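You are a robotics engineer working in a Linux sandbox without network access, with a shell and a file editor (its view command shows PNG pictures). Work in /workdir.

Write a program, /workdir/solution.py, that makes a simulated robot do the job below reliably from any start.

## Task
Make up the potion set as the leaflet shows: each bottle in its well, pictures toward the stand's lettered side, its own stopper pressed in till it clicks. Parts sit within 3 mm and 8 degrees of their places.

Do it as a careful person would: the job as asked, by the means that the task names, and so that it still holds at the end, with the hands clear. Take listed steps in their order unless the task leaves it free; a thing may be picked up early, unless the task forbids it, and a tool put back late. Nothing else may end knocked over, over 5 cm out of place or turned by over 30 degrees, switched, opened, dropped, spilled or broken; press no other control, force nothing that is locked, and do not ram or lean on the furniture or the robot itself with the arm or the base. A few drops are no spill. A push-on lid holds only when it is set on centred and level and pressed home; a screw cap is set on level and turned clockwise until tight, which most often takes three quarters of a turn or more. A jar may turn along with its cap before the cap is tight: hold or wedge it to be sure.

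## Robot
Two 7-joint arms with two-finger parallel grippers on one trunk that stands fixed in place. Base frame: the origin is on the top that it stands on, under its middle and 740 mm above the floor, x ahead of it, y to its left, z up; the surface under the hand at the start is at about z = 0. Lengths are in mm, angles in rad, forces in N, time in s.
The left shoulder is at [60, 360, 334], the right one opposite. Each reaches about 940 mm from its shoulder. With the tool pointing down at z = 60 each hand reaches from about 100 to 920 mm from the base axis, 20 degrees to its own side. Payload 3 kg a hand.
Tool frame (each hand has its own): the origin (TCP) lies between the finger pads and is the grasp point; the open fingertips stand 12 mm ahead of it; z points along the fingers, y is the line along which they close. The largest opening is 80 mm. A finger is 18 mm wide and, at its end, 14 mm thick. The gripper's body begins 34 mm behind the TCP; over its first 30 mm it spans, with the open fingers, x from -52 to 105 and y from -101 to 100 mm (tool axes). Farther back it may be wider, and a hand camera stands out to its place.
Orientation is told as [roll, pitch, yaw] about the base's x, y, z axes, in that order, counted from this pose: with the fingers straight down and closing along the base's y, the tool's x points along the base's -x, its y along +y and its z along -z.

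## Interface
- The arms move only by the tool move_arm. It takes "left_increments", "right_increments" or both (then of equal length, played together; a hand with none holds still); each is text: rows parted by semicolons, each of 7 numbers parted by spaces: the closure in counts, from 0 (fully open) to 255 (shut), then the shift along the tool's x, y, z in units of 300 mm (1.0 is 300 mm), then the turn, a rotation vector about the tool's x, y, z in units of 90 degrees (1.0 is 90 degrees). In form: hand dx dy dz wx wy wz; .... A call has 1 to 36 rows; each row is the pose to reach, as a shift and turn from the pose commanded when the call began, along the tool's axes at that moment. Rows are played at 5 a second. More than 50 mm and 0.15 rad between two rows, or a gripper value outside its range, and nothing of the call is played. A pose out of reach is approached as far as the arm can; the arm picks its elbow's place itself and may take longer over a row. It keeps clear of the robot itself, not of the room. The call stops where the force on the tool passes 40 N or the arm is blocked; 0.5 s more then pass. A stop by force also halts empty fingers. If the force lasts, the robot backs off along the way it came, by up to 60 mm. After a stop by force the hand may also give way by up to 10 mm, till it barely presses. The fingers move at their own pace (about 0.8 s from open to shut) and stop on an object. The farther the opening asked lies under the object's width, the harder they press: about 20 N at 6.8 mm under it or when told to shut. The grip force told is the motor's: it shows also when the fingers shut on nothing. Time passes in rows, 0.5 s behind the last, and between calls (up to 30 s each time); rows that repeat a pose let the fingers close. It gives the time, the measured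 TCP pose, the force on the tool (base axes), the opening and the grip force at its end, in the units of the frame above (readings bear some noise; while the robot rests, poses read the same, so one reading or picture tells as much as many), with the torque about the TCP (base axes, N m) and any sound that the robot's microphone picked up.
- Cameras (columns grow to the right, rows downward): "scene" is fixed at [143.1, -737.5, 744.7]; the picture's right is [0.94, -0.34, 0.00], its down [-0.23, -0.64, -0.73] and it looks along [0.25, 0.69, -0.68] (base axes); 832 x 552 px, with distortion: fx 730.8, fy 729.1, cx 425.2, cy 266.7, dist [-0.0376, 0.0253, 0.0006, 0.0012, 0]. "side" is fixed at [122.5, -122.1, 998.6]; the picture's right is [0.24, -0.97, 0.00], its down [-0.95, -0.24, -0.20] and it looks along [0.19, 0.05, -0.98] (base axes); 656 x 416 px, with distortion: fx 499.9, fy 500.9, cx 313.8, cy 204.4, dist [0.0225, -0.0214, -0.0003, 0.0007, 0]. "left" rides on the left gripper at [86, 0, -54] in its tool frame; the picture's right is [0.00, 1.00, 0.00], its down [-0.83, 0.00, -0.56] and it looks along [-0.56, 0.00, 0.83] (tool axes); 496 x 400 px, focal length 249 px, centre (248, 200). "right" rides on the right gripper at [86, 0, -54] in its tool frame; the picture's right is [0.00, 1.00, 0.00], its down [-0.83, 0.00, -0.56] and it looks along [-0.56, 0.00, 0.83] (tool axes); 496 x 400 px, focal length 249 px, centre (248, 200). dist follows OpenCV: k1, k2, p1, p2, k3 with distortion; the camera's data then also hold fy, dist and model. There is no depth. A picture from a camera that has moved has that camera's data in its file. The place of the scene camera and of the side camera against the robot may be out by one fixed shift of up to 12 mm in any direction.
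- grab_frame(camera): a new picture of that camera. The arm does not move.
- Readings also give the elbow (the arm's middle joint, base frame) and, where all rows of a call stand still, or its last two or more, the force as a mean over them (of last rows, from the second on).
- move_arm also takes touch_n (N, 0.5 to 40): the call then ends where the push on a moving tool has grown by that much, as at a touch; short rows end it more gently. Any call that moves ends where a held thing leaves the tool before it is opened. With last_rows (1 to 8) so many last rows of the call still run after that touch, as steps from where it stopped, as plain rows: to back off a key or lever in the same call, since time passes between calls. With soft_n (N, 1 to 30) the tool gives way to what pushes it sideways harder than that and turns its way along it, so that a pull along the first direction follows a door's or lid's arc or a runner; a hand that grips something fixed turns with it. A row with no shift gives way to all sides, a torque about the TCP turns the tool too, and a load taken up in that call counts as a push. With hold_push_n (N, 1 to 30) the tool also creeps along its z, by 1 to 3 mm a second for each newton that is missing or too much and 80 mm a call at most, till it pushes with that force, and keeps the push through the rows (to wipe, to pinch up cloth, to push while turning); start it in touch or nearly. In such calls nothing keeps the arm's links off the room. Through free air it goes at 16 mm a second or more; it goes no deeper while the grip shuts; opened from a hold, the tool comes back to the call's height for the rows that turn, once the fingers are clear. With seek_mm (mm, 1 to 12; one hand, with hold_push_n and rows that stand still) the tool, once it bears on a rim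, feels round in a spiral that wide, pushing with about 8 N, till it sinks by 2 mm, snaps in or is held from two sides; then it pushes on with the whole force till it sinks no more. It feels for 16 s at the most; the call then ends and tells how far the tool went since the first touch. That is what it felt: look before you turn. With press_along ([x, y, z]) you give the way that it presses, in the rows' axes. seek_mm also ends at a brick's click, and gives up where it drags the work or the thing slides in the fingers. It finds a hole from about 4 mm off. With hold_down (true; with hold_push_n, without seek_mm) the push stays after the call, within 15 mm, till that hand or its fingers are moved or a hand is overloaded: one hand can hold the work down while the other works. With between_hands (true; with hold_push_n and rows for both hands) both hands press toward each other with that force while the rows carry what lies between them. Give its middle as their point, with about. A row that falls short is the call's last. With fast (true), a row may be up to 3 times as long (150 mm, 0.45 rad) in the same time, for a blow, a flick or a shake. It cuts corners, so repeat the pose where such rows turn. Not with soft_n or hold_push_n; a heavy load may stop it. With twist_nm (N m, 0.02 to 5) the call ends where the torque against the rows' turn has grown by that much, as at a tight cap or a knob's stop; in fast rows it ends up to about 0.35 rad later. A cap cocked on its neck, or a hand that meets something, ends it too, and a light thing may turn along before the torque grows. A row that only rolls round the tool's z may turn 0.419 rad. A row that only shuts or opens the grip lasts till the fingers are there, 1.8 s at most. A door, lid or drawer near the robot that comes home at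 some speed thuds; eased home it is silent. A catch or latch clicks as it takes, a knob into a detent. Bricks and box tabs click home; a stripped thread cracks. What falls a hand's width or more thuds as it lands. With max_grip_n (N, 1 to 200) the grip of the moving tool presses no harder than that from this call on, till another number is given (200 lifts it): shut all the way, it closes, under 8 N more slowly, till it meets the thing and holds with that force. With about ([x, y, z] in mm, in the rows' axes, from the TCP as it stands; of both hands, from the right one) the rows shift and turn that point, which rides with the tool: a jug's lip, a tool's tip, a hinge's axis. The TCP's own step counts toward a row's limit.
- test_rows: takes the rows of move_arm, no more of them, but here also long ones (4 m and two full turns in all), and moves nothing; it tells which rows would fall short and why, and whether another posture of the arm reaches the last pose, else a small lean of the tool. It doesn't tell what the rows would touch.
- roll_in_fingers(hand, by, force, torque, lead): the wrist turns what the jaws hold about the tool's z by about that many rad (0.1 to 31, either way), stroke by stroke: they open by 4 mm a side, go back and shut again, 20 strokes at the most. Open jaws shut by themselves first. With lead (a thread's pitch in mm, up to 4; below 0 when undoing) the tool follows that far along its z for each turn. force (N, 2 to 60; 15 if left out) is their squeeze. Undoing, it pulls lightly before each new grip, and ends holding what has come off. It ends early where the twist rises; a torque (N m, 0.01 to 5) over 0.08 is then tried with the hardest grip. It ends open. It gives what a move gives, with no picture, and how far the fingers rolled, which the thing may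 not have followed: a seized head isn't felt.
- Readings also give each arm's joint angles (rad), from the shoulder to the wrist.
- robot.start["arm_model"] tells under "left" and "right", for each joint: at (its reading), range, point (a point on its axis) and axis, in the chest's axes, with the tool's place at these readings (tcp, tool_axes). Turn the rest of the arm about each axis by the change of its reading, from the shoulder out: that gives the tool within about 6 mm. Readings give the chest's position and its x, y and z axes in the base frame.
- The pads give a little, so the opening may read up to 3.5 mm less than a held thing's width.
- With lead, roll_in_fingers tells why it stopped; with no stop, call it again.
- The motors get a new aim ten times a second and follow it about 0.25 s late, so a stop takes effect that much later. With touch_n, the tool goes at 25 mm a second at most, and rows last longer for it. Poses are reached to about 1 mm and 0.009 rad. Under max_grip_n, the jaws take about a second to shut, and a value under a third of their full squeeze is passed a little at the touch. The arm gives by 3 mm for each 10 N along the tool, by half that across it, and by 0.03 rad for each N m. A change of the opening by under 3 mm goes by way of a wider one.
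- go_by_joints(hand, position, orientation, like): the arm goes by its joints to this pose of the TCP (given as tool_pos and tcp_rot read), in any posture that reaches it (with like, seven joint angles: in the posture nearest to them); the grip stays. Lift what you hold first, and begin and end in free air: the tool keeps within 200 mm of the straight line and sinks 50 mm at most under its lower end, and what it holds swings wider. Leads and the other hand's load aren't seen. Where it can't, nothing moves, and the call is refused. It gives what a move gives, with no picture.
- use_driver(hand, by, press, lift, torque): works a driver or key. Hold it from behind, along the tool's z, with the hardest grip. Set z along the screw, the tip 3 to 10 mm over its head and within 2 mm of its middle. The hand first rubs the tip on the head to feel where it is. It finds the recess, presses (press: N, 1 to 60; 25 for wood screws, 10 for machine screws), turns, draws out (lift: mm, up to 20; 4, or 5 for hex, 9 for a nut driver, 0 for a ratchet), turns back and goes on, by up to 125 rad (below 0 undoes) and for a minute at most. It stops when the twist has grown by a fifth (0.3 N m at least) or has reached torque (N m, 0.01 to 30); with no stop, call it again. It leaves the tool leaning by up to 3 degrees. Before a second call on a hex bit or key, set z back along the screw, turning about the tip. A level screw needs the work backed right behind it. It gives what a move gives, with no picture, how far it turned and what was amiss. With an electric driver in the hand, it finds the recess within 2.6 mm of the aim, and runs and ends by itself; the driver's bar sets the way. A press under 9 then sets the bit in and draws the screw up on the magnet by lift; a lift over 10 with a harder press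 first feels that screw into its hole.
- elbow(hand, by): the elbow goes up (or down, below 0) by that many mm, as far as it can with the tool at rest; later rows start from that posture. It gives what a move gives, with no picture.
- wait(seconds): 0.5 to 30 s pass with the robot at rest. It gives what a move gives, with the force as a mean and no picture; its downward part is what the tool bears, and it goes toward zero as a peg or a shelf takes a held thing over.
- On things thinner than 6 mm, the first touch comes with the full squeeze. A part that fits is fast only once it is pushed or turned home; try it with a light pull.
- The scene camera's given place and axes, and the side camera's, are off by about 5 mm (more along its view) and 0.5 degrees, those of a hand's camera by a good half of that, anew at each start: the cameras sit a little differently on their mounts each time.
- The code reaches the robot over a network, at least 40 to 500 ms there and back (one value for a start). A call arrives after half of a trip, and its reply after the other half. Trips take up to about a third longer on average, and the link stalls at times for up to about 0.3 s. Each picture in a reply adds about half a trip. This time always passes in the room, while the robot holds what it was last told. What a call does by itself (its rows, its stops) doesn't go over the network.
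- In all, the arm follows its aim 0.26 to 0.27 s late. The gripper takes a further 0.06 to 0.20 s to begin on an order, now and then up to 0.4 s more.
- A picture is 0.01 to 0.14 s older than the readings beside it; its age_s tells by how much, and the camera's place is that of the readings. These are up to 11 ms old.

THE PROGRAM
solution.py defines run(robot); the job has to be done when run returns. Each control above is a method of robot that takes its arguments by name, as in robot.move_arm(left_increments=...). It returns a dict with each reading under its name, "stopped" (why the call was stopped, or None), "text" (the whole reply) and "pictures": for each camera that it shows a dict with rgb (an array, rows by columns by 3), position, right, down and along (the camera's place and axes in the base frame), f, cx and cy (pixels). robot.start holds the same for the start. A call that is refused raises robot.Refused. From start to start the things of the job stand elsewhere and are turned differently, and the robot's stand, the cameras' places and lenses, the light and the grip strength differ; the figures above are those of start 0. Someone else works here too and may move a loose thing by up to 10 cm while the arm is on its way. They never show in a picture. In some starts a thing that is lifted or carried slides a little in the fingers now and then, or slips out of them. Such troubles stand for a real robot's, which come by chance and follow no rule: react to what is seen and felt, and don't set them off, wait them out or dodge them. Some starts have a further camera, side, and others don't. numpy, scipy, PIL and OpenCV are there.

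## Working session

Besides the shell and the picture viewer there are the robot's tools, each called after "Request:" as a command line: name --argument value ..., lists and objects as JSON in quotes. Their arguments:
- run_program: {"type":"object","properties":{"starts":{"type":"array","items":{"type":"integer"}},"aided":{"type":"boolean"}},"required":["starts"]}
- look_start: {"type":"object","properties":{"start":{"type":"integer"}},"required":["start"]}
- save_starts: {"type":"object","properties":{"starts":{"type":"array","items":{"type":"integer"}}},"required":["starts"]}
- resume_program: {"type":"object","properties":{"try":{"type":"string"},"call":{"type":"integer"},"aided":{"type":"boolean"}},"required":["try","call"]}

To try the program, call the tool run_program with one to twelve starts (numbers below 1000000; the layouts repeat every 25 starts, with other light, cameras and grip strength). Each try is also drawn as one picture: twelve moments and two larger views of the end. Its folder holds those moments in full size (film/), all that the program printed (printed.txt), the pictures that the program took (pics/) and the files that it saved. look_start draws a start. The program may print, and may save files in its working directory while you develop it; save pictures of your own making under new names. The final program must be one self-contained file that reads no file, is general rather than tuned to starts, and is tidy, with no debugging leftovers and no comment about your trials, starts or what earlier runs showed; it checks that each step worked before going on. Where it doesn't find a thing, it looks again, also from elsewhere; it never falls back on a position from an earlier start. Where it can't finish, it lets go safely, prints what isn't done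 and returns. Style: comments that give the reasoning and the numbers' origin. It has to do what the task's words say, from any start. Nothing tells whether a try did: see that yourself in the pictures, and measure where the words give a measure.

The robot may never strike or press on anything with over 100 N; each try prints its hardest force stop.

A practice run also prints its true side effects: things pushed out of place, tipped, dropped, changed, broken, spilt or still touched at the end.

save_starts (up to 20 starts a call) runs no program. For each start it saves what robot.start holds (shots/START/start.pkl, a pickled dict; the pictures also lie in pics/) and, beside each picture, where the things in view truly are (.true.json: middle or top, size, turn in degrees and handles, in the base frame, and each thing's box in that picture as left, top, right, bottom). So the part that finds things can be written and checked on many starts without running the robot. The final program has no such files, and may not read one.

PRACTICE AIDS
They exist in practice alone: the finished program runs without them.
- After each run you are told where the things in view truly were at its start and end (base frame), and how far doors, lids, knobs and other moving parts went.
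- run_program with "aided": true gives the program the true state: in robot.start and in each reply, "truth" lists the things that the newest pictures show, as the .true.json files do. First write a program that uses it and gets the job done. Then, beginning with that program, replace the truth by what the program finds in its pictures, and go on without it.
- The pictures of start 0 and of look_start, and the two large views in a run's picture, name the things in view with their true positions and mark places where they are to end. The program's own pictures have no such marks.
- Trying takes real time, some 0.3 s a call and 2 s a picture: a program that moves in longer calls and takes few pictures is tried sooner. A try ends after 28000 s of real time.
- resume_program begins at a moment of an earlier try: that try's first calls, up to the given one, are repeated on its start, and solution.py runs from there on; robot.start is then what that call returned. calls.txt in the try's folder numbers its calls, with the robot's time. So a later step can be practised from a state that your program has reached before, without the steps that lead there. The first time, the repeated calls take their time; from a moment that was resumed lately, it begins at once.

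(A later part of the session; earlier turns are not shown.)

Request:
run_program --starts '[9000,9001,9003,9005,9006,9009,9010,9011,9014,9017,9019,9022]'

```text
start 9000: the program ran to its end; ended at 525 s after 333 calls; force stops 0; side effects: none; picture: runs/044_start9000/film.png
truly, at the start (base frame, mm): potion stand middle [366.0, -97.0, 10.0], turned -90.0 degrees; round potion bottle middle [294.0, -104.0, 35.0], turned -86.0 degrees; square potion bottle middle [454.0, -150.0, 35.0], turned 37.0 degrees; six-sided potion bottle middle [204.0, -17.0, 35.0], turned -129.0 degrees; oval potion bottle middle [300.0, -306.0, 35.0], turned -60.0 degrees; toadstool stopper middle [169.0, 64.0, 20.0], turned 127.0 degrees; pumpkin stopper middle [229.0, 78.0, 21.0], turned 157.0 degrees; crystal stopper middle [162.0, -227.0, 25.0], turned 154.0 degrees; eyeball stopper middle [520.0, -27.0, 20.0], turned 167.0 degrees; leaflet middle [657.0, -171.0, 133.0], turned -91.0 degrees; ghost shade middle [396.0, 253.0, 48.0], turned -100.0 degrees; leaflet middle [645.0, 383.0, 133.0], turned -90.0 degrees; witch hat middle [281.0, 268.0, 23.0], turned -90.0 degrees; night light base middle [361.0, 383.0, 15.0], turned -90.0 degrees
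truly, at the end (base frame, mm): potion stand middle [367.0, -98.0, 10.0], turned -90.0 degrees; round potion bottle middle [367.0, -70.0, 39.0], turned -91.0 degrees; square potion bottle middle [367.0, -182.0, 39.0], turned -90.0 degrees; six-sided potion bottle middle [368.0, -14.0, 39.0], turned -90.0 degrees; oval potion bottle middle [367.0, -125.0, 39.0], turned -89.0 degrees; toadstool stopper middle [367.0, -70.0, 85.0], turned 125.0 degrees; pumpkin stopper middle [367.0, -182.0, 86.0], turned 157.0 degrees; crystal stopper middle [368.0, -14.0, 90.0], turned 149.0 degrees; eyeball stopper middle [367.0, -125.0, 85.0], turned -178.0 degrees
The potion set is made up.

start 9001: the program ran to its end; ended at 666 s after 404 calls; force stops 0; side effects: none; picture: runs/044_start9001/film.png
truly, at the start (base frame, mm): potion stand middle [267.0, -316.0, 10.0], turned -28.0 degrees; round potion bottle middle [110.0, -9.0, 35.0], turned 94.0 degrees; square potion bottle middle [313.0, -40.0, 35.0], turned 151.0 degrees; six-sided potion bottle middle [126.0, 67.0, 35.0], turned -153.0 degrees; oval potion bottle middle [287.0, 23.0, 35.0], turned 33.0 degrees; toadstool stopper middle [279.0, 136.0, 20.0], turned 109.0 degrees; pumpkin stopper middle [380.0, 69.0, 21.0], turned -92.0 degrees; crystal stopper middle [196.0, 103.0, 25.0], turned -170.0 degrees; eyeball stopper middle [366.0, -28.0, 20.0], turned -177.0 degrees; leaflet middle [592.0, -86.0, 133.0], turned -82.0 degrees; ghost shade middle [346.0, 303.0, 48.0], turned -100.0 degrees; leaflet middle [595.0, 433.0, 133.0], turned -90.0 degrees
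truly, at the end (base frame, mm): potion stand middle [266.0, -317.0, 10.0], turned -27.0 degrees; round potion bottle middle [241.0, -304.0, 39.0], turned -26.0 degrees; square potion bottle middle [341.0, -355.0, 39.0], turned -27.0 degrees; six-sided potion bottle middle [192.0, -279.0, 39.0], turned -27.0 degrees; oval potion bottle middle [291.0, -330.0, 39.0], turned -28.0 degrees; toadstool stopper middle [241.0, -304.0, 85.0], turned 127.0 degrees; pumpkin stopper middle [341.0, -355.0, 86.0], turned -89.0 degrees; crystal stopper middle [192.0, -279.0, 90.0], turned -90.0 degrees; eyeball stopper middle [291.0, -330.0, 85.0], turned -176.0 degrees
The potion set is made up.

start 9003: the program ran to its end; ended at 465 s after 325 calls; force stops 0; side effects: none; picture: runs/044_start9003/film.png
truly, at the start (base frame, mm): potion stand middle [418.0, -168.0, 10.0], turned -3.0 degrees; round potion bottle middle [451.0, 60.0, 35.0], turned -121.0 degrees; square potion bottle middle [322.0, -68.0, 35.0], turned 17.0 degrees; six-sided potion bottle middle [289.0, 29.0, 35.0], turned 14.0 degrees; oval potion bottle middle [485.0, 131.0, 35.0], turned 172.0 degrees; toadstool stopper middle [262.0, -85.0, 20.0], turned -117.0 degrees; pumpkin stopper middle [470.0, -41.0, 21.0], turned 96.0 degrees; crystal stopper middle [322.0, -305.0, 25.0], turned -126.0 degrees; eyeball stopper middle [404.0, -77.0, 20.0], turned -172.0 degrees; leaflet middle [662.0, -115.0, 133.0], turned -87.0 degrees; ghost shade middle [396.0, 253.0, 48.0], turned -100.0 degrees; leaflet middle [645.0, 383.0, 133.0], turned -90.0 degrees
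truly, at the end (base frame, mm): potion stand middle [419.0, -169.0, 10.0], turned -3.0 degrees; round potion bottle middle [391.0, -168.0, 39.0], turned -5.0 degrees; square potion bottle middle [503.0, -173.0, 39.0], turned -2.0 degrees; six-sided potion bottle middle [335.0, -166.0, 39.0], turned -3.0 degrees; oval potion bottle middle [446.0, -170.0, 39.0], turned -3.0 degrees; toadstool stopper middle [391.0, -168.0, 85.0], turned -165.0 degrees; pumpkin stopper middle [503.0, -173.0, 86.0], turned 93.0 degrees; crystal stopper middle [335.0, -166.0, 90.0], turned -122.0 degrees; eyeball stopper middle [446.0, -170.0, 85.0], turned 169.0 degrees
The potion set is made up.

start 9005: the program ran to its end; ended at 593 s after 409 calls; force stops 0; side effects: none; picture: runs/044_start9005/film.png
truly, at the start (base frame, mm): potion stand middle [282.0, -100.0, 10.0], turned -72.0 degrees; round potion bottle middle [173.0, -80.0, 35.0], turned -2.0 degrees; square potion bottle middle [366.0, 85.0, 35.0], turned -1.0 degrees; six-sided potion bottle middle [133.0, -150.0, 35.0], turned -171.0 degrees; oval potion bottle middle [286.0, -355.0, 35.0], turned -154.0 degrees; toadstool stopper middle [389.0, -47.0, 20.0], turned -71.0 degrees; pumpkin stopper middle [318.0, 124.0, 21.0], turned 179.0 degrees; crystal stopper middle [382.0, -135.0, 25.0], turned 62.0 degrees; eyeball stopper middle [158.0, 32.0, 20.0], turned -51.0 degrees; leaflet middle [595.0, 383.0, 133.0], turned -90.0 degrees; ghost shade middle [346.0, 253.0, 48.0], turned -100.0 degrees; leaflet middle [613.0, -162.0, 133.0], turned -85.0 degrees; night light base middle [311.0, 383.0, 15.0], turned -90.0 degrees; witch hat middle [231.0, 268.0, 23.0], turned -90.0 degrees
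truly, at the end (base frame, mm): potion stand middle [281.0, -100.0, 10.0], turned -71.0 degrees; round potion bottle middle [272.0, -73.0, 39.0], turned -73.0 degrees; square potion bottle middle [308.0, -180.0, 39.0], turned -71.0 degrees; six-sided potion bottle middle [255.0, -21.0, 39.0], turned -72.0 degrees; oval potion bottle middle [290.0, -126.0, 39.0], turned -72.0 degrees; toadstool stopper middle [272.0, -73.0, 85.0], turned -83.0 degrees; pumpkin stopper middle [308.0, -180.0, 86.0], turned -178.0 degrees; crystal stopper middle [255.0, -21.0, 90.0], turned 48.0 degrees; eyeball stopper middle [290.0, -126.0, 85.0], turned -63.0 degrees
Setback: the six-sided bottle slipped from the fingers.
The potion set is made up.

start 9006: the program ran to its end; ended at 412 s after 311 calls; force stops 0; side effects: none; picture: runs/044_start9006/film.png
truly, at the start (base frame, mm): potion stand middle [362.0, -190.0, 10.0], turned -106.0 degrees; round potion bottle middle [341.0, 91.0, 35.0], turned 9.0 degrees; square potion bottle middle [326.0, -7.0, 35.0], turned -29.0 degrees; six-sided potion bottle middle [155.0, -161.0, 35.0], turned -12.0 degrees; oval potion bottle middle [191.0, -245.0, 35.0], turned -92.0 degrees; toadstool stopper middle [88.0, -208.0, 20.0], turned 91.0 degrees; pumpkin stopper middle [266.0, -329.0, 21.0], turned 154.0 degrees; crystal stopper middle [251.0, 21.0, 25.0], turned -122.0 degrees; eyeball stopper middle [391.0, 24.0, 20.0], turned -157.0 degrees; leaflet middle [633.0, -202.0, 133.0], turned -88.0 degrees; ghost shade middle [396.0, 203.0, 48.0], turned -100.0 degrees
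truly, at the end (base frame, mm): potion stand middle [362.0, -190.0, 10.0], turned -107.0 degrees; round potion bottle middle [369.0, -163.0, 39.0], turned -109.0 degrees; square potion bottle middle [338.0, -270.0, 39.0], turned -106.0 degrees; six-sided potion bottle middle [386.0, -110.0, 39.0], turned -106.0 degrees; oval potion bottle middle [354.0, -217.0, 39.0], turned -109.0 degrees; toadstool stopper middle [369.0, -163.0, 85.0], turned 13.0 degrees; pumpkin stopper middle [338.0, -270.0, 86.0], turned 152.0 degrees; crystal stopper middle [386.0, -110.0, 90.0], turned -135.0 degrees; eyeball stopper middle [354.0, -217.0, 85.0], turned -160.0 degrees
The potion set is made up.

start 9009: the program ran to its end; ended at 506 s after 373 calls; force stops 0; side effects: none; picture: runs/044_start9009/film.png
truly, at the start (base frame, mm): potion stand middle [304.0, -236.0, 10.0], turned 117.0 degrees; round potion bottle middle [383.0, 120.0, 35.0], turned -20.0 degrees; square potion bottle middle [231.0, 18.0, 35.0], turned 43.0 degrees; six-sided potion bottle middle [178.0, 173.0, 35.0], turned -11.0 degrees; oval potion bottle middle [385.0, 48.0, 35.0], turned 161.0 degrees; toadstool stopper middle [117.0, 0.0, 20.0], turned -122.0 degrees; pumpkin stopper middle [315.0, -77.0, 21.0], turned -10.0 degrees; crystal stopper middle [306.0, -15.0, 25.0], turned 87.0 degrees; eyeball stopper middle [67.0, -165.0, 20.0], turned 156.0 degrees; leaflet middle [562.0, -45.0, 133.0], turned -91.0 degrees
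truly, at the end (base frame, mm): potion stand middle [305.0, -236.0, 10.0], turned 117.0 degrees; round potion bottle middle [318.0, -260.0, 39.0], turned 118.0 degrees; square potion bottle middle [267.0, -162.0, 39.0], turned 117.0 degrees; six-sided potion bottle middle [344.0, -311.0, 39.0], turned 117.0 degrees; oval potion bottle middle [293.0, -211.0, 39.0], turned 118.0 degrees; toadstool stopper middle [318.0, -260.0, 85.0], turned -65.0 degrees; pumpkin stopper middle [267.0, -162.0, 86.0], turned -13.0 degrees; crystal stopper middle [344.0, -311.0, 90.0], turned 87.0 degrees; eyeball stopper middle [293.0, -211.0, 85.0], turned 139.0 degrees
The potion set is made up.

start 9010: the program ran to its end; ended at 902 s after 624 calls; force stops 0; side effects: none; picture: runs/044_start9010/film.png
truly, at the start (base frame, mm): potion stand middle [368.0, -98.0, 10.0], turned -89.0 degrees; round potion bottle middle [92.0, -46.0, 35.0], turned -14.0 degrees; square potion bottle middle [214.0, -76.0, 35.0], turned -136.0 degrees; six-sided potion bottle middle [103.0, -213.0, 35.0], turned -18.0 degrees; oval potion bottle middle [287.0, 94.0, 35.0], turned 138.0 degrees; toadstool stopper middle [278.0, -85.0, 20.0], turned -1.0 degrees; pumpkin stopper middle [461.0, -129.0, 21.0], turned -78.0 degrees; crystal stopper middle [197.0, -178.0, 25.0], turned 0.0 degrees; eyeball stopper middle [406.0, -277.0, 20.0], turned 56.0 degrees; leaflet middle [601.0, -245.0, 133.0], turned -91.0 degrees; ghost shade middle [396.0, 203.0, 48.0], turned -100.0 degrees; leaflet middle [645.0, 333.0, 133.0], turned -90.0 degrees; witch hat middle [281.0, 218.0, 23.0], turned -90.0 degrees; night light base middle [361.0, 333.0, 15.0], turned -90.0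 degrees
truly, at the end (base frame, mm): potion stand middle [371.0, -94.0, 10.0], turned -89.0 degrees; round potion bottle middle [370.0, -67.0, 39.0], turned -89.0 degrees; square potion bottle middle [372.0, -179.0, 39.0], turned -89.0 degrees; six-sided potion bottle middle [369.0, -10.0, 39.0], turned -89.0 degrees; oval potion bottle middle [371.0, -123.0, 39.0], turned -89.0 degrees; toadstool stopper middle [370.0, -67.0, 85.0], turned 33.0 degrees; pumpkin stopper middle [372.0, -179.0, 86.0], turned 27.0 degrees; crystal stopper middle [369.0, -10.0, 90.0], turned 1.0 degrees; eyeball stopper middle [371.0, -123.0, 85.0], turned 57.0 degrees
Setback: the round bottle slipped from the fingers.
Setback: the left arm stopped: stopped in row 29 (left hand): the arm was blocked (arm near the robot's body); the commanded pose is now the measured one.
The potion set is made up.

start 9011: the program ran to its end; ended at 458 s after 337 calls; force stops 0; side effects: none; picture: runs/044_start9011/film.png
truly, at the start (base frame, mm): potion stand middle [436.0, -158.0, 10.0], turned 90.0 degrees; round potion bottle middle [376.0, -1.0, 35.0], turned -99.0 degrees; square potion bottle middle [235.0, 159.0, 35.0], turned 158.0 degrees; six-sided potion bottle middle [344.0, -279.0, 35.0], turned -79.0 degrees; oval potion bottle middle [340.0, -59.0, 35.0], turned 159.0 degrees; toadstool stopper middle [294.0, -179.0, 20.0], turned 21.0 degrees; pumpkin stopper middle [246.0, 99.0, 21.0], turned 34.0 degrees; crystal stopper middle [347.0, -148.0, 25.0], turned 122.0 degrees; eyeball stopper middle [466.0, 54.0, 20.0], turned 166.0 degrees; ghost shade middle [396.0, 253.0, 48.0], turned -100.0 degrees; leaflet middle [645.0, 383.0, 133.0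], turned -90.0 degrees; leaflet middle [637.0, -178.0, 133.0], turned -83.0 degrees; night light base middle [361.0, 383.0, 15.0], turned -90.0 degrees; witch hat middle [281.0, 268.0, 23.0], turned -90.0 degrees
truly, at the end (base frame, mm): potion stand middle [436.0, -158.0, 10.0], turned 89.0 degrees; round potion bottle middle [436.0, -185.0, 39.0], turned 89.0 degrees; square potion bottle middle [438.0, -74.0, 39.0], turned 90.0 degrees; six-sided potion bottle middle [436.0, -242.0, 39.0], turned 89.0 degrees; oval potion bottle middle [437.0, -130.0, 39.0], turned 89.0 degrees; toadstool stopper middle [436.0, -185.0, 85.0], turned 78.0 degrees; pumpkin stopper middle [438.0, -74.0, 86.0], turned 123.0 degrees; crystal stopper middle [436.0, -242.0, 90.0], turned 121.0 degrees; eyeball stopper middle [437.0, -130.0, 85.0], turned 136.0 degrees
The potion set is made up.

start 9014: the program ran to its end; ended at 520 s after 418 calls; force stops 0; side effects: none; picture: runs/044_start9014/film.png
truly, at the start (base frame, mm): potion stand middle [404.0, -169.0, 10.0], turned -117.0 degrees; round potion bottle middle [516.0, 181.0, 35.0], turned 67.0 degrees; square potion bottle middle [370.0, -9.0, 35.0], turned -164.0 degrees; six-sided potion bottle middle [195.0, -162.0, 35.0], turned 67.0 degrees; oval potion bottle middle [245.0, 32.0, 35.0], turned 151.0 degrees; toadstool stopper middle [250.0, 96.0, 20.0], turned -27.0 degrees; pumpkin stopper middle [237.0, -330.0, 21.0], turned 51.0 degrees; crystal stopper middle [301.0, -5.0, 25.0], turned 50.0 degrees; eyeball stopper middle [132.0, 82.0, 20.0], turned 42.0 degrees; leaflet middle [664.0, -47.0, 133.0], turned -91.0 degrees; leaflet middle [645.0, 433.0, 133.0], turned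 -90.0 degrees; ghost shade middle [396.0, 303.0, 48.0], turned -100.0 degrees
truly, at the end (base frame, mm): potion stand middle [404.0, -170.0, 10.0], turned -117.0 degrees; round potion bottle middle [417.0, -146.0, 39.0], turned -118.0 degrees; square potion bottle middle [365.0, -245.0, 39.0], turned -117.0 degrees; six-sided potion bottle middle [442.0, -96.0, 39.0], turned -117.0 degrees; oval potion bottle middle [392.0, -195.0, 39.0], turned -119.0 degrees; toadstool stopper middle [417.0, -146.0, 85.0], turned -26.0 degrees; pumpkin stopper middle [365.0, -245.0, 86.0], turned 9.0 degrees; crystal stopper middle [442.0, -96.0, 90.0], turned 35.0 degrees; eyeball stopper middle [392.0, -195.0, 85.0], turned -20.0 degrees
Setback: the eyeball stopper slipped from the fingers.
The potion set is made up.

start 9017: the program ran to its end; ended at 1578 s after 1154 calls; force stops 0; side effects: none; picture: runs/044_start9017/film.png
truly, at the start (base frame, mm): potion stand middle [368.0, -78.0, 10.0], turned 20.0 degrees; round potion bottle middle [234.0, 33.0, 35.0], turned 156.0 degrees; square potion bottle middle [111.0, -150.0, 35.0], turned -173.0 degrees; six-sided potion bottle middle [355.0, 78.0, 35.0], turned 62.0 degrees; oval potion bottle middle [334.0, 193.0, 35.0], turned 16.0 degrees; toadstool stopper middle [92.0, 56.0, 20.0], turned 79.0 degrees; pumpkin stopper middle [388.0, -211.0, 21.0], turned -138.0 degrees; crystal stopper middle [325.0, -270.0, 25.0], turned -96.0 degrees; eyeball stopper middle [41.0, -145.0, 20.0], turned -122.0 degrees; leaflet middle [606.0, -123.0, 133.0], turned -91.0 degrees; leaflet middle [595.0, 433.0, 133.0], turned -90.0 degrees; ghost shade middle [346.0, 303.0, 48.0], turned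 -100.0 degrees
truly, at the end (base frame, mm): potion stand middle [369.0, -78.0, 10.0], turned 20.0 degrees; round potion bottle middle [343.0, -88.0, 39.0], turned 16.0 degrees; square potion bottle middle [447.0, -48.0, 39.0], turned 20.0 degrees; six-sided potion bottle middle [290.0, -107.0, 39.0], turned 20.0 degrees; oval potion bottle middle [396.0, -68.0, 39.0], turned 19.0 degrees; toadstool stopper middle [343.0, -88.0, 85.0], turned 79.0 degrees; pumpkin stopper middle [447.0, -48.0, 86.0], turned -42.0 degrees; crystal stopper middle [453.0, -91.0, 10.0], turned 120.0 degrees; eyeball stopper middle [396.0, -68.0, 85.0], turned -153.0 degrees
Setback: the crystal stopper slipped from the fingers.
Setback: there is no way to take the crystal stopper.
Setback: there is no way to take the crystal stopper.
Setback: there is no way to take the crystal stopper.
Setback: there is no way to take the crystal stopper.
Setback: there is no way to take the crystal stopper.
Setback: there is no way to take the crystal stopper.
Setback: there is no way to take the crystal stopper.
Setback: there is no way to take the crystal stopper.
Setback: the pumpkin stopper slipped from the fingers.
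Setback: there is no way to take the crystal stopper.
Setback: there is no way to take the crystal stopper.
Setback: there is no way to take the crystal stopper.
Not in place: crystal stopper.

start 9019: the program ran to its end; ended at 624 s after 453 calls; force stops 0; side effects: none; picture: runs/044_start9019/film.png
truly, at the start (base frame, mm): potion stand middle [366.0, -47.0, 10.0], turned -90.0 degrees; round potion bottle middle [262.0, 194.0, 35.0], turned 135.0 degrees; square potion bottle middle [266.0, 76.0, 35.0], turned 108.0 degrees; six-sided potion bottle middle [102.0, 82.0, 35.0], turned 156.0 degrees; oval potion bottle middle [299.0, 136.0, 35.0], turned -23.0 degrees; toadstool stopper middle [484.0, -25.0, 20.0], turned 8.0 degrees; pumpkin stopper middle [311.0, -202.0, 21.0], turned -88.0 degrees; crystal stopper middle [279.0, -280.0, 25.0], turned 10.0 degrees; eyeball stopper middle [288.0, -4.0, 20.0], turned 52.0 degrees; leaflet middle [632.0, -129.0, 133.0], turned -84.0 degrees; ghost shade middle [396.0, 303.0, 48.0], turned -100.0 degrees; leaflet middle [645.0, 433.0, 133.0], turned -90.0 degrees; night light base middle [361.0, 433.0, 15.0], turned -90.0 degrees; witch hat middle [281.0, 318.0, 23.0], turned -90.0 degrees
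truly, at the end (base frame, mm): potion stand middle [364.0, -53.0, 10.0], turned -91.0 degrees; round potion bottle middle [365.0, -25.0, 39.0], turned -92.0 degrees; square potion bottle middle [363.0, -137.0, 39.0], turned -91.0 degrees; six-sided potion bottle middle [366.0, 31.0, 39.0], turned -91.0 degrees; oval potion bottle middle [364.0, -81.0, 39.0], turned -91.0 degrees; toadstool stopper middle [365.0, -25.0, 85.0], turned 7.0 degrees; pumpkin stopper middle [363.0, -137.0, 86.0], turned -71.0 degrees; crystal stopper middle [366.0, 31.0, 90.0], turned 16.0 degrees; eyeball stopper middle [364.0, -81.0, 85.0], turned 67.0 degrees
Setback: the square bottle slipped from the fingers.
The potion set is made up.

start 9022: the program ran to its end; ended at 463 s after 325 calls; force stops 0; side effects: none; picture: runs/044_start9022/film.png
truly, at the start (base frame, mm): potion stand middle [392.0, -129.0, 10.0], turned 37.0 degrees; round potion bottle middle [453.0, 30.0, 35.0], turned -121.0 degrees; square potion bottle middle [390.0, 122.0, 35.0], turned -24.0 degrees; six-sided potion bottle middle [248.0, 39.0, 35.0], turned -73.0 degrees; oval potion bottle middle [218.0, -145.0, 35.0], turned 47.0 degrees; toadstool stopper middle [189.0, 19.0, 20.0], turned 10.0 degrees; pumpkin stopper middle [399.0, -282.0, 21.0], turned 144.0 degrees; crystal stopper middle [353.0, 43.0, 25.0], turned 149.0 degrees; eyeball stopper middle [163.0, -202.0, 20.0], turned 85.0 degrees; leaflet middle [657.0, -165.0, 133.0], turned -86.0 degrees; ghost shade middle [396.0, 253.0, 48.0], turned -100.0 degrees
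truly, at the end (base frame, mm): potion stand middle [391.0, -129.0, 10.0], turned 38.0 degrees; round potion bottle middle [369.0, -146.0, 39.0], turned 35.0 degrees; square potion bottle middle [457.0, -77.0, 39.0], turned 38.0 degrees; six-sided potion bottle middle [325.0, -181.0, 39.0], turned 38.0 degrees; oval potion bottle middle [412.0, -111.0, 39.0], turned 38.0 degrees; toadstool stopper middle [369.0, -146.0, 85.0], turned 13.0 degrees; pumpkin stopper middle [457.0, -77.0, 86.0], turned 167.0 degrees; crystal stopper middle [325.0, -181.0, 90.0], turned 151.0 degrees; eyeball stopper middle [412.0, -111.0, 85.0], turned 93.0 degrees
The potion set is made up.
```

View /workdir/runs/044_start9017/film.png

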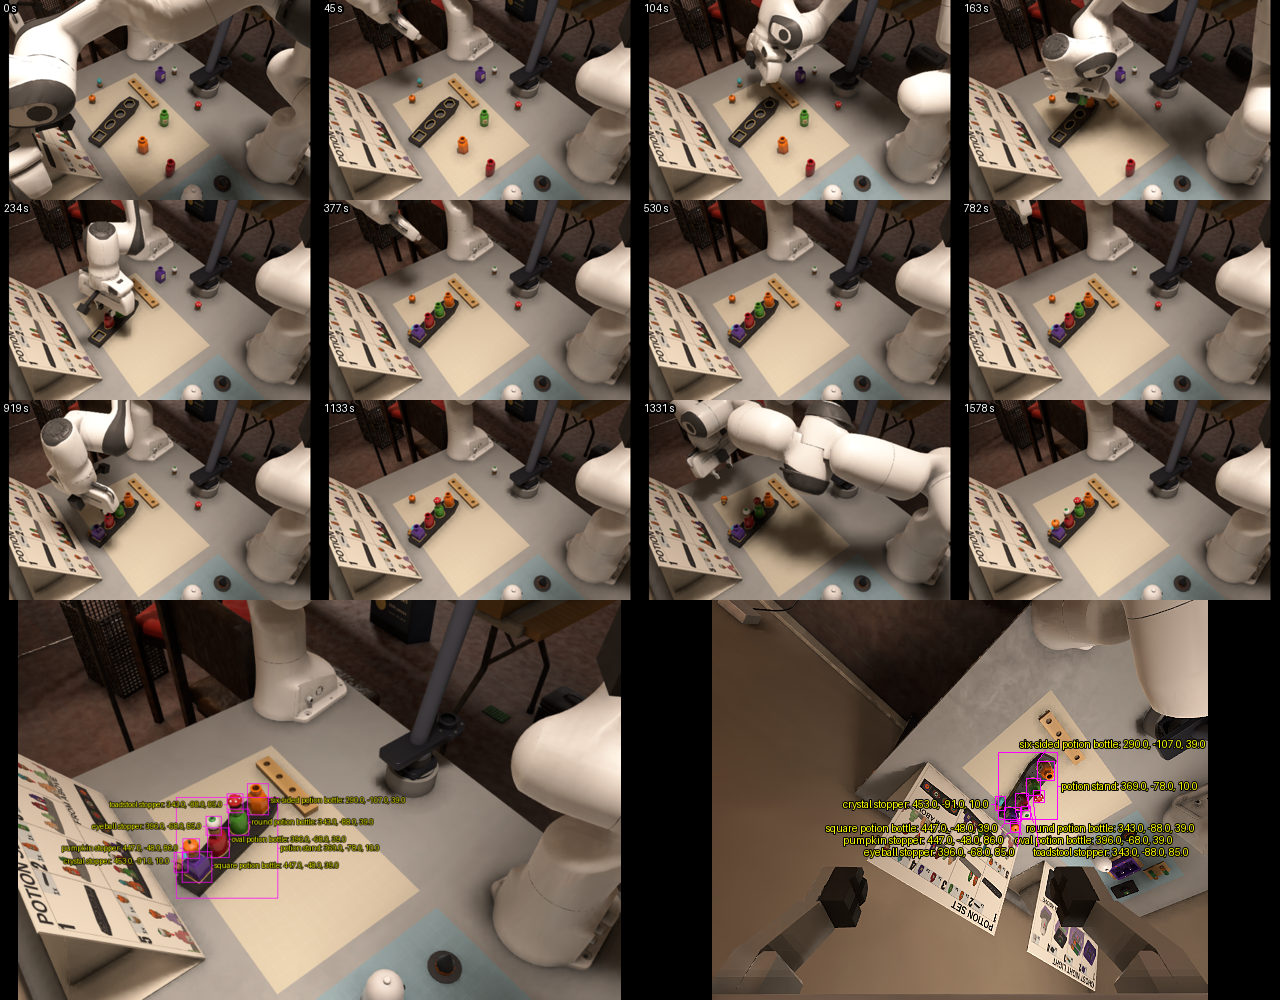

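```bash
cd /workdir; cat src/f_plan.py src/g_zchoose.py
```

```text
# ------------------------------------------------------------------ planning

FINGER_GAP = 5.0  # room on each side of a part when the fingers go round it


@dataclass(eq=False)
class Grasp:
    tool: np.ndarray  # in the part's frame
    width: float
    cost: float


def clears_hand(kind, tool):
    """Whether the part stays off the hand's body, which is all boxes from the seventh on."""
    midair = shift(300, 0, 500)
    return hand_clearance([midair @ tool], 80, balls(apply(midair, kind.skin), 0), 6)[0] > 4


@lru_cache(maxsize=None)
def grasps_of(kind):
    """All ways to take a part: the pads close across its axis, and the hand may lean about the line between them.

    The fingertips stand 12 mm ahead of the TCP, so the TCP is held back from the axis where the table is near.
    """
    anyhow = np.arange(24) * TURN / 24
    if kind.is_bottle:
        # The faces guide a bottle best.  The lip, which lets it turn and from which a short slide drops it, is
        # for when they can't be got at, and the edges between them for when it lies on one of them.
        edges = {'orange': rad(range(0, 360, 60)), 'red': rad([0, 180])}.get(kind.colour, ())
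        holds = [(41, 4, kind.flats or anyhow, 0), (68, 4.5, anyhow, 10), (41, 4, edges, 5)]
    elif kind.colour == 'cyan':  # the crystal tapers, so it is held by its collar
        holds = [(16, 8, anyhow, 0), (17, 4, anyhow, 1)]
    elif kind.colour == 'white':  # a ball turns freely between the pads, unless they reach its collar too
        holds = [(24, back, anyhow, cost) for back, cost in ((3.4, 0), (7, 1.5))]
    else:
        holds = [(kind.mark, back, anyhow, cost) for back, cost in ((-1, 0), (4, 0.5), (7, 2))]
    grasps, most = [], 110 if kind.is_bottle else 160  # a stopper that is head down is taken from its cork's side
    for height, back, directions, cost in holds:
        near = kind.corners if not kind.is_bottle or height < 50 else kind.pieces[2].corners
        for lean in range(-most, most + 1, 10):
            tools = [tool_pose((0, 0, height), direction - TURN / 4, rad(lean)) @ shift(0, 0, -back)
                     for direction in directions]
            if tools and clears_hand(kind, tools[0]):
                # A camera that is raised sees less of the part's foot.
                total = cost + (lean / (22 if lean > 0 else 30)) ** 2
                grasps += [Grasp(tool, round(np.ptp(near @ tool[:3, 1])), total) for tool in tools]
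    return grasps


def skew_grasps(kind, pose):
    """Ways to take a fallen part at any angle to its axis, which do for getting it out of a tight place.

    Where its middle can't be got at, an end may be: a bottle's foot, shoulder or neck, or a stopper's collar.
    """
    heights, grasps = (kind.mark, 10, 45, 62) if kind.is_bottle else (kind.mark, 13), []
    for height, yaw, pitch in lattice(heights, np.arange(24) * TURN / 24, rad(np.arange(-30, 51, 10))):
        point = apply(pose, [0, 0, height])
        # The fingertips' lowest edge stays 3 mm above the table.
        back = max(3, 12 + (3 + 9 * abs(np.sin(pitch)) - point[2]) / np.cos(pitch))
        tool = inverse(pose) @ tool_pose(point, yaw, pitch) @ shift(0, 0, -back)
        x, y, _ = apply(inverse(tool), kind.skin).T
        y = y[np.abs(x) < 14]
        tool = tool @ shift(0, (y.min() + y.max()) / 2, 0)
        if np.ptp(y) < 64 and clears_hand(kind, tool):
            skew = np.arcsin(min(1, abs(tool[2, 1])))
            cost = 10 + 5 * skew + (pitch / 0.5) ** 2 + 4 * (height != kind.mark)
            grasps.append(Grasp(tool, 8 * np.ceil(np.ptp(y) / 8), cost))
    return grasps


def discomfort(arm, poses, opening, obstacles, least=2.0):
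    """A cost for each tool pose that grows near obstacles and the joints' ends; infinite where it can't be."""
    cost = np.full(len(poses), np.inf)
    index = np.flatnonzero((poses[:, 2, 2] < -0.25) & (np.abs(poses[:, 2, 1]) < 0.2))  # fingers down and level
    if len(index):
        joints, spare = arm.solve(poses[index])
        # By swinging its elbow the robot gets a little past the ends that this model sees.
        index, joints, spare = (values[spare > -0.08] for values in (index, joints, spare))
    if len(index):
        links = link_clearance(arm, joints, obstacles)
        gaps = np.minimum(hand_clearance(poses[index], opening, obstacles), links)
        # The robot's own check may object to links that come within 50 mm of the post or the other arm.
        crowding = 3 * ramp(gaps, least + 12, least) ** 2 + 0.5 * ramp(gaps, 40, 0) + 2.5 * ramp(links, 55, 5)
        strain = 3 * ramp(spare, 0.4, 0.06) ** 2 + 6 * ramp(spare, 0.06, -0.08)
        cost[index] = np.where(gaps > least, crowding + strain, np.inf)
    return cost


def link_clearance(arm, joints, obstacles):
    links = arm.links(joints)
    gaps = to_fence(links[..., :3], links[..., 3:])
    for radius in np.unique(obstacles[:, 3]):
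        distance = cKDTree(obstacles[obstacles[:, 3] == radius, :3]).query(links[..., :3], distance_upper_bound=250)[0]
        gaps = np.minimum(gaps, distance - radius - links[..., 3])
    return gaps.min(1)


def hidden(poses, point, behind=POST):
    """For each tool pose, from 0 to 1: how far these balls hide a point from the camera."""
    eyes = (poses @ HAND_CAMERA)[:, None, :3, 3]
    ways = point - eyes
    along = np.clip(((behind[:, :3] - eyes) * ways).sum(2) / length(ways) ** 2, 0, 1)
    return ramp((length(eyes + along[..., None] * ways - behind[:, :3]) - behind[:, 3]).min(1), 15, -5)


def routes(arm, start, goal, opening, obstacles, load=None, leeway=2.5):
    """Clear ways from start to goal, the plainest first: straight up, round the shoulder, straight down.

    load is the held part's skin in the tool frame.  It is carried low, so that it has not far to fall;
    but where there is room, the way runs and ends higher by as much as it can slide down between the
    pads.  An empty hand passes above the tallest part (115 mm).
    """
    step = 44 if load is None else 34
    sags = [0] if load is None else [max(0, (load @ goal[2, :3]).max()), 0]
    tree = cKDTree(obstacles[obstacles[:, 3] < 15, :3])  # the things on the table, without the robot's own parts
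    known = {}

    def room(poses):
        gaps = hand_clearance(poses, opening, obstacles)
        if load is None:
            return gaps
        skins = apply_each(poses, load)
        posts = length(skins[:, ::4, None] - POST[:, :3]) - POST[:, 3]
        return np.min([gaps, tree.query(skins, distance_upper_bound=40)[0].min(1), skins[..., 2].min(1) - 5,
                       posts.min((1, 2)) + 5], 0)

    # Near its ends a way need not be freer than they are, less the leeway.
    ends = np.array([start, goal])
    at_ends, for_links = room(ends) - leeway, min(0, link_clearance(arm, arm.solve(ends)[0], obstacles).min() - leeway)

    def is_clear(a, b):
        key = np.round([a, b], 3).tobytes()
        if key not in known:
            poses = np.array(arm.sweep(a, b, 20) + [b])
            needed = np.minimum(13, (at_ends + 0.25 * length(poses[:, None, :2, 3] - ends[:, :2, 3])).min(1))
            known[key] = (np.all(room(poses) >= needed)
                          and link_clearance(arm, arm.solve(poses[::-2])[0], obstacles).min() >= for_links)
        return known[key]

    def exits(pose, z):
        """Straight up to this height; or, out of a tight place, toward the hub after, while or before rising."""
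        aside = shift(*70 * unit((arm.hub - pose)[:3, 3] * [1, 1, 0])) @ pose
        above, beside, level = (raised(p, max(0, z - p[2, 3]))
                                for p in (pose, aside, arm.unfold(arm.fold(aside) * [1, 1, 1, 1, 0, 0])))
        return [[above], [above, beside], [level], [aside, beside]]

    lowest = max(min(start[2, 3], goal[2, 3]), 150 if load is None else 0)
    plans = [(0, 0)] + [pair for way in (1, 2, 3) for pair in ((way, 0), (0, way), (way, way))]
    for (out, back), by_hub in product(plans, (False, True)):
        for z in lowest + np.array([0, 20, 40, 65, 95, 135, 190, 260]):
            first, last = [start] + exits(start, z)[out], exits(goal, z)[back][::-1] + [goal]
            corners = first + by_hub * [raised(arm.hub, z - arm.hub[2, 3])] + last
            if all(is_clear(a, b) for part in (first, last, corners) for a, b in pairwise(part)):
                for sag in sags:
                    legs = list(pairwise([start] + [raised(corner, sag) for corner in corners[1:]]))
                    if all(is_clear(a, b) for a, b in legs):
                        # The arm follows 0.26 s late and cuts corners, so each leg eases to a halt.
                        yield [pose for a, b in legs for pose in arm.sweep(a, b, step)] + [raised(goal, sag)]
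                break


def thinned(poses, most=30):
    """Fewer poses of the same way, for the robot's own check."""
    return [poses[i] for i in np.unique(np.linspace(0, len(poses) - 1, min(most, 2 + len(poses) // 3)).astype(int))]


def viewpoints(point, distances=(190, 250), elevations=(42, 55, 70)):
    """Tool poses from which the camera has this point clear of the fingers."""
    poses = []
    for distance, elevation, azimuth, aside in lattice(distances, rad(elevations), np.arange(24) * TURN / 24,
                                                       rad([-25, 0, 25])):
        eye = point + distance * np.array([np.cos(azimuth) * np.cos(elevation), np.sin(azimuth) * np.cos(elevation),
                                           np.sin(elevation)])
        # With the fingers straight down the camera looks 56 degrees below level.
        pose = tool_pose(eye, azimuth + np.pi + aside, elevation - rad(56 + 7))
        poses.append(pose @ shift(*-HAND_CAMERA[:3, 3]))
    return np.array(poses)


# ----------------------------------------------------------- choosing a move

HOVER = 55.0  # the open fingers wait this far above a grasp, which is clear of the part's top
LIFT = 20.0   # a part is first raised this far, straight up


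def depth_of(kind):
    """How deep a part goes into its well or neck."""
    return WELL_DEPTH if kind.is_bottle else PLUG_LENGTH


@dataclass(eq=False)
class Move:
    """One arm takes a part by one grasp and brings it to a goal."""
    cost: float
    arm: Arm
    grasp: Grasp
    goal: np.ndarray
    final: bool = False

    @property
    def opening(self):
        return self.grasp.width + 2 * FINGER_GAP

    def entry(self, kind):
        """How far above its goal the carried part comes to a halt."""
        return 14 + self.final * depth_of(kind)


class Planner:
    """Weighs the ways to move one part, on the table as it is now.  obstacles has those of each arm."""

    def __init__(self, kind, table, obstacles):
        self.kind, self.table, self.obstacles = kind, table, obstacles
        self.pose = table.at[kind]
        self.known = {}  # many grasps and goals share their tool poses

    def effort(self, arm, poses, opening):
        """The cost of taking or giving in these poses; the way up from there may lead past a shoulder."""
        keys = [(arm, opening, row.tobytes()) for row in np.int32(np.round(poses[:, :3] * [50, 50, 50, 1]))]
        new = {key: pose for key, pose in zip(keys, poses) if key not in self.known}
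        if new:
            poses, obstacles = np.array(list(new.values())), self.obstacles[arm]
            cost = discomfort(arm, poses, opening, obstacles)
            above = raised(poses[np.isfinite(cost)], HOVER + 40)
            cost[np.isfinite(cost)] += np.minimum(0.5 * discomfort(arm, above, opening, obstacles), 12)
            self.known.update(zip(new, cost))
        return np.array([self.known[key] for key in keys])

    def blindness(self, poses, goal):
        """How far the part's well or neck is hidden from the camera, when the tool is just above these poses."""
        depth = depth_of(self.kind)
        beside = [rod(*apply(self.table.at[other], [(0, 0, 10), (0, 0, other.height - 5)]), 12)
                  for other in self.table.seated if other is not PARTNER.get(self.kind)]
        return hidden(raised(poses, depth + 9), goal[:3, 3] + depth * UP, np.vstack([POST] + beside))

    def moves(self, pose, goals, choice, final=False):
        """The ways to bring the part from this pose to one of the goals, by one of these grasps."""
        moves = []
        for arm, width in product(self.obstacles, {grasp.width for grasp in choice}):
            grasps = [grasp for grasp in choice if grasp.width == width]
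            tools, opening = np.array([grasp.tool for grasp in grasps]), width + 2 * FINGER_GAP
            taking = self.effort(arm, pose @ tools, opening) + [grasp.cost for grasp in grasps]
            index = np.flatnonzero(np.isfinite(taking))
            if len(index):
                taking[index] += 10 * hidden(raised(pose, HOVER) @ tools[index], middle_of(self.kind, pose))
                ends = np.concatenate([goal @ tools[index] for goal in goals])
                costs = taking[index] + self.effort(arm, ends, opening).reshape(len(goals), -1)
                if final:
                    costs += 4 * self.blindness(ends, goals[0]).reshape(costs.shape)
                # A short turn of the wrist under load is the safer one.
                costs += [[0.3 * length(turn_between(pose, goal))] for goal in goals]
                moves += [Move(costs[g, i], arm, grasps[index[i]], goals[g], final)
                          for g, i in np.argwhere(np.isfinite(costs))]
        return moves

    def relays(self, spot, goals):
        """Moves to a free spot, where the part stands or lies on its side, each with the cost of going on.

        So near the table the hand can pitch through some 60 degrees only.  A stopper that
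        stands on its head is laid over that far, to any side, and sinks onto its cork by itself.
        """
        kind, pose, grasps = self.kind, self.pose, grasps_of(self.kind)
        tilt = 0 if tilt_of(pose) < 0.5 else max(kind.rests[0], tilt_of(pose) - rad(60))
        rolls = YAWS[::2] if tilt_of(pose) > rad(170) else [np.arctan2(pose[2, 1], -pose[2, 0]) if tilt else 0]
        rests, onward = [], {}
        for yaw in YAWS:
            settled = resting(kind, min(tilt, kind.rests[0]), yaw, rolls[0], spot)
            cost = min([move.cost for move in self.moves(settled, goals[::1 + len(goals) // 13], grasps)] + [40])
            for roll in rolls:
                rests.append(resting(kind, tilt, yaw, roll, spot))
                onward[id(rests[-1])] = cost
        return [replace(move, cost=move.cost + 3 + onward[id(move.goal)])
                for move in self.moves(pose, rests, grasps + (skew_grasps(kind, pose) if tilt else []))]

    def prices(self, moves, at_work, failures):
        """The moves' costs, raised for a change of arms and for tool poses like those that have failed."""
        arms = np.array([move.arm.sign for move in moves])
        tools = np.array([move.grasp.tool for move in moves])
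        ends = np.stack([self.pose @ tools, np.array([move.goal for move in moves]) @ tools], 1)
        prices = [move.cost for move in moves] + 1.5 * (arms != at_work.sign)
        for arm, failed in failures:
            unlike = (((ends - failed)[..., :3, :] / [0.6, 0.6, 0.6, 40]) ** 2).sum((2, 3))  # 1 at 25 degrees or 40 mm
            prices += (arms == arm.sign) * (0.2 + 6 * np.exp(-unlike).sum(1))
        return prices

    def choices(self, ready, at_work, failures):
        """Moves to try, the most promising first; failures may grow meanwhile.

        They lead to the part's place if it is ready for that, else to a free
        spot; where those are hard or have failed, there are ways round.
        """
        kind, fallen = self.kind, tilt_of(self.pose) > 0.5
        spots, home = self.table.free_spots(kind), self.table.ahead(kind).home(kind)
        if not kind.is_bottle:
            goals = [home @ spin('z', turn) for turn in np.arange(0, TURN, rad(30 if kind.turns else 15))]
        elif ready:
            goals = [home]
        else:
            goals = [resting(kind, 0, yaw, 0, spot) for spot in spots for yaw in YAWS]
            spots = spots if fallen else []
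        moves = self.moves(self.pose, goals, grasps_of(kind), ready) if ready or kind.is_bottle else []
        easy = 16 if fallen else 11  # standing a part up takes a grasp that leans far, and costs more in any case
        for _ in range(30):
            while spots and (not moves or self.prices(moves, at_work, failures).min() > easy):
                moves, easy = moves + self.relays(spots.pop(0), goals), 45
            if moves:
                yield moves.pop(self.prices(moves, at_work, failures).argmin())

    def carry(self, move):
        """A clear way from just above the part's place to just above its goal, with 2 mm to spare, or None."""
        tool = move.grasp.tool
        start, goal = raised(self.pose @ tool, LIFT), raised(move.goal @ tool, move.entry(self.kind))
        load = apply(inverse(tool), self.kind.skin)
        return next(routes(move.arm, start, goal, move.grasp.width, self.obstacles[move.arm], load, 0.5), None)
```

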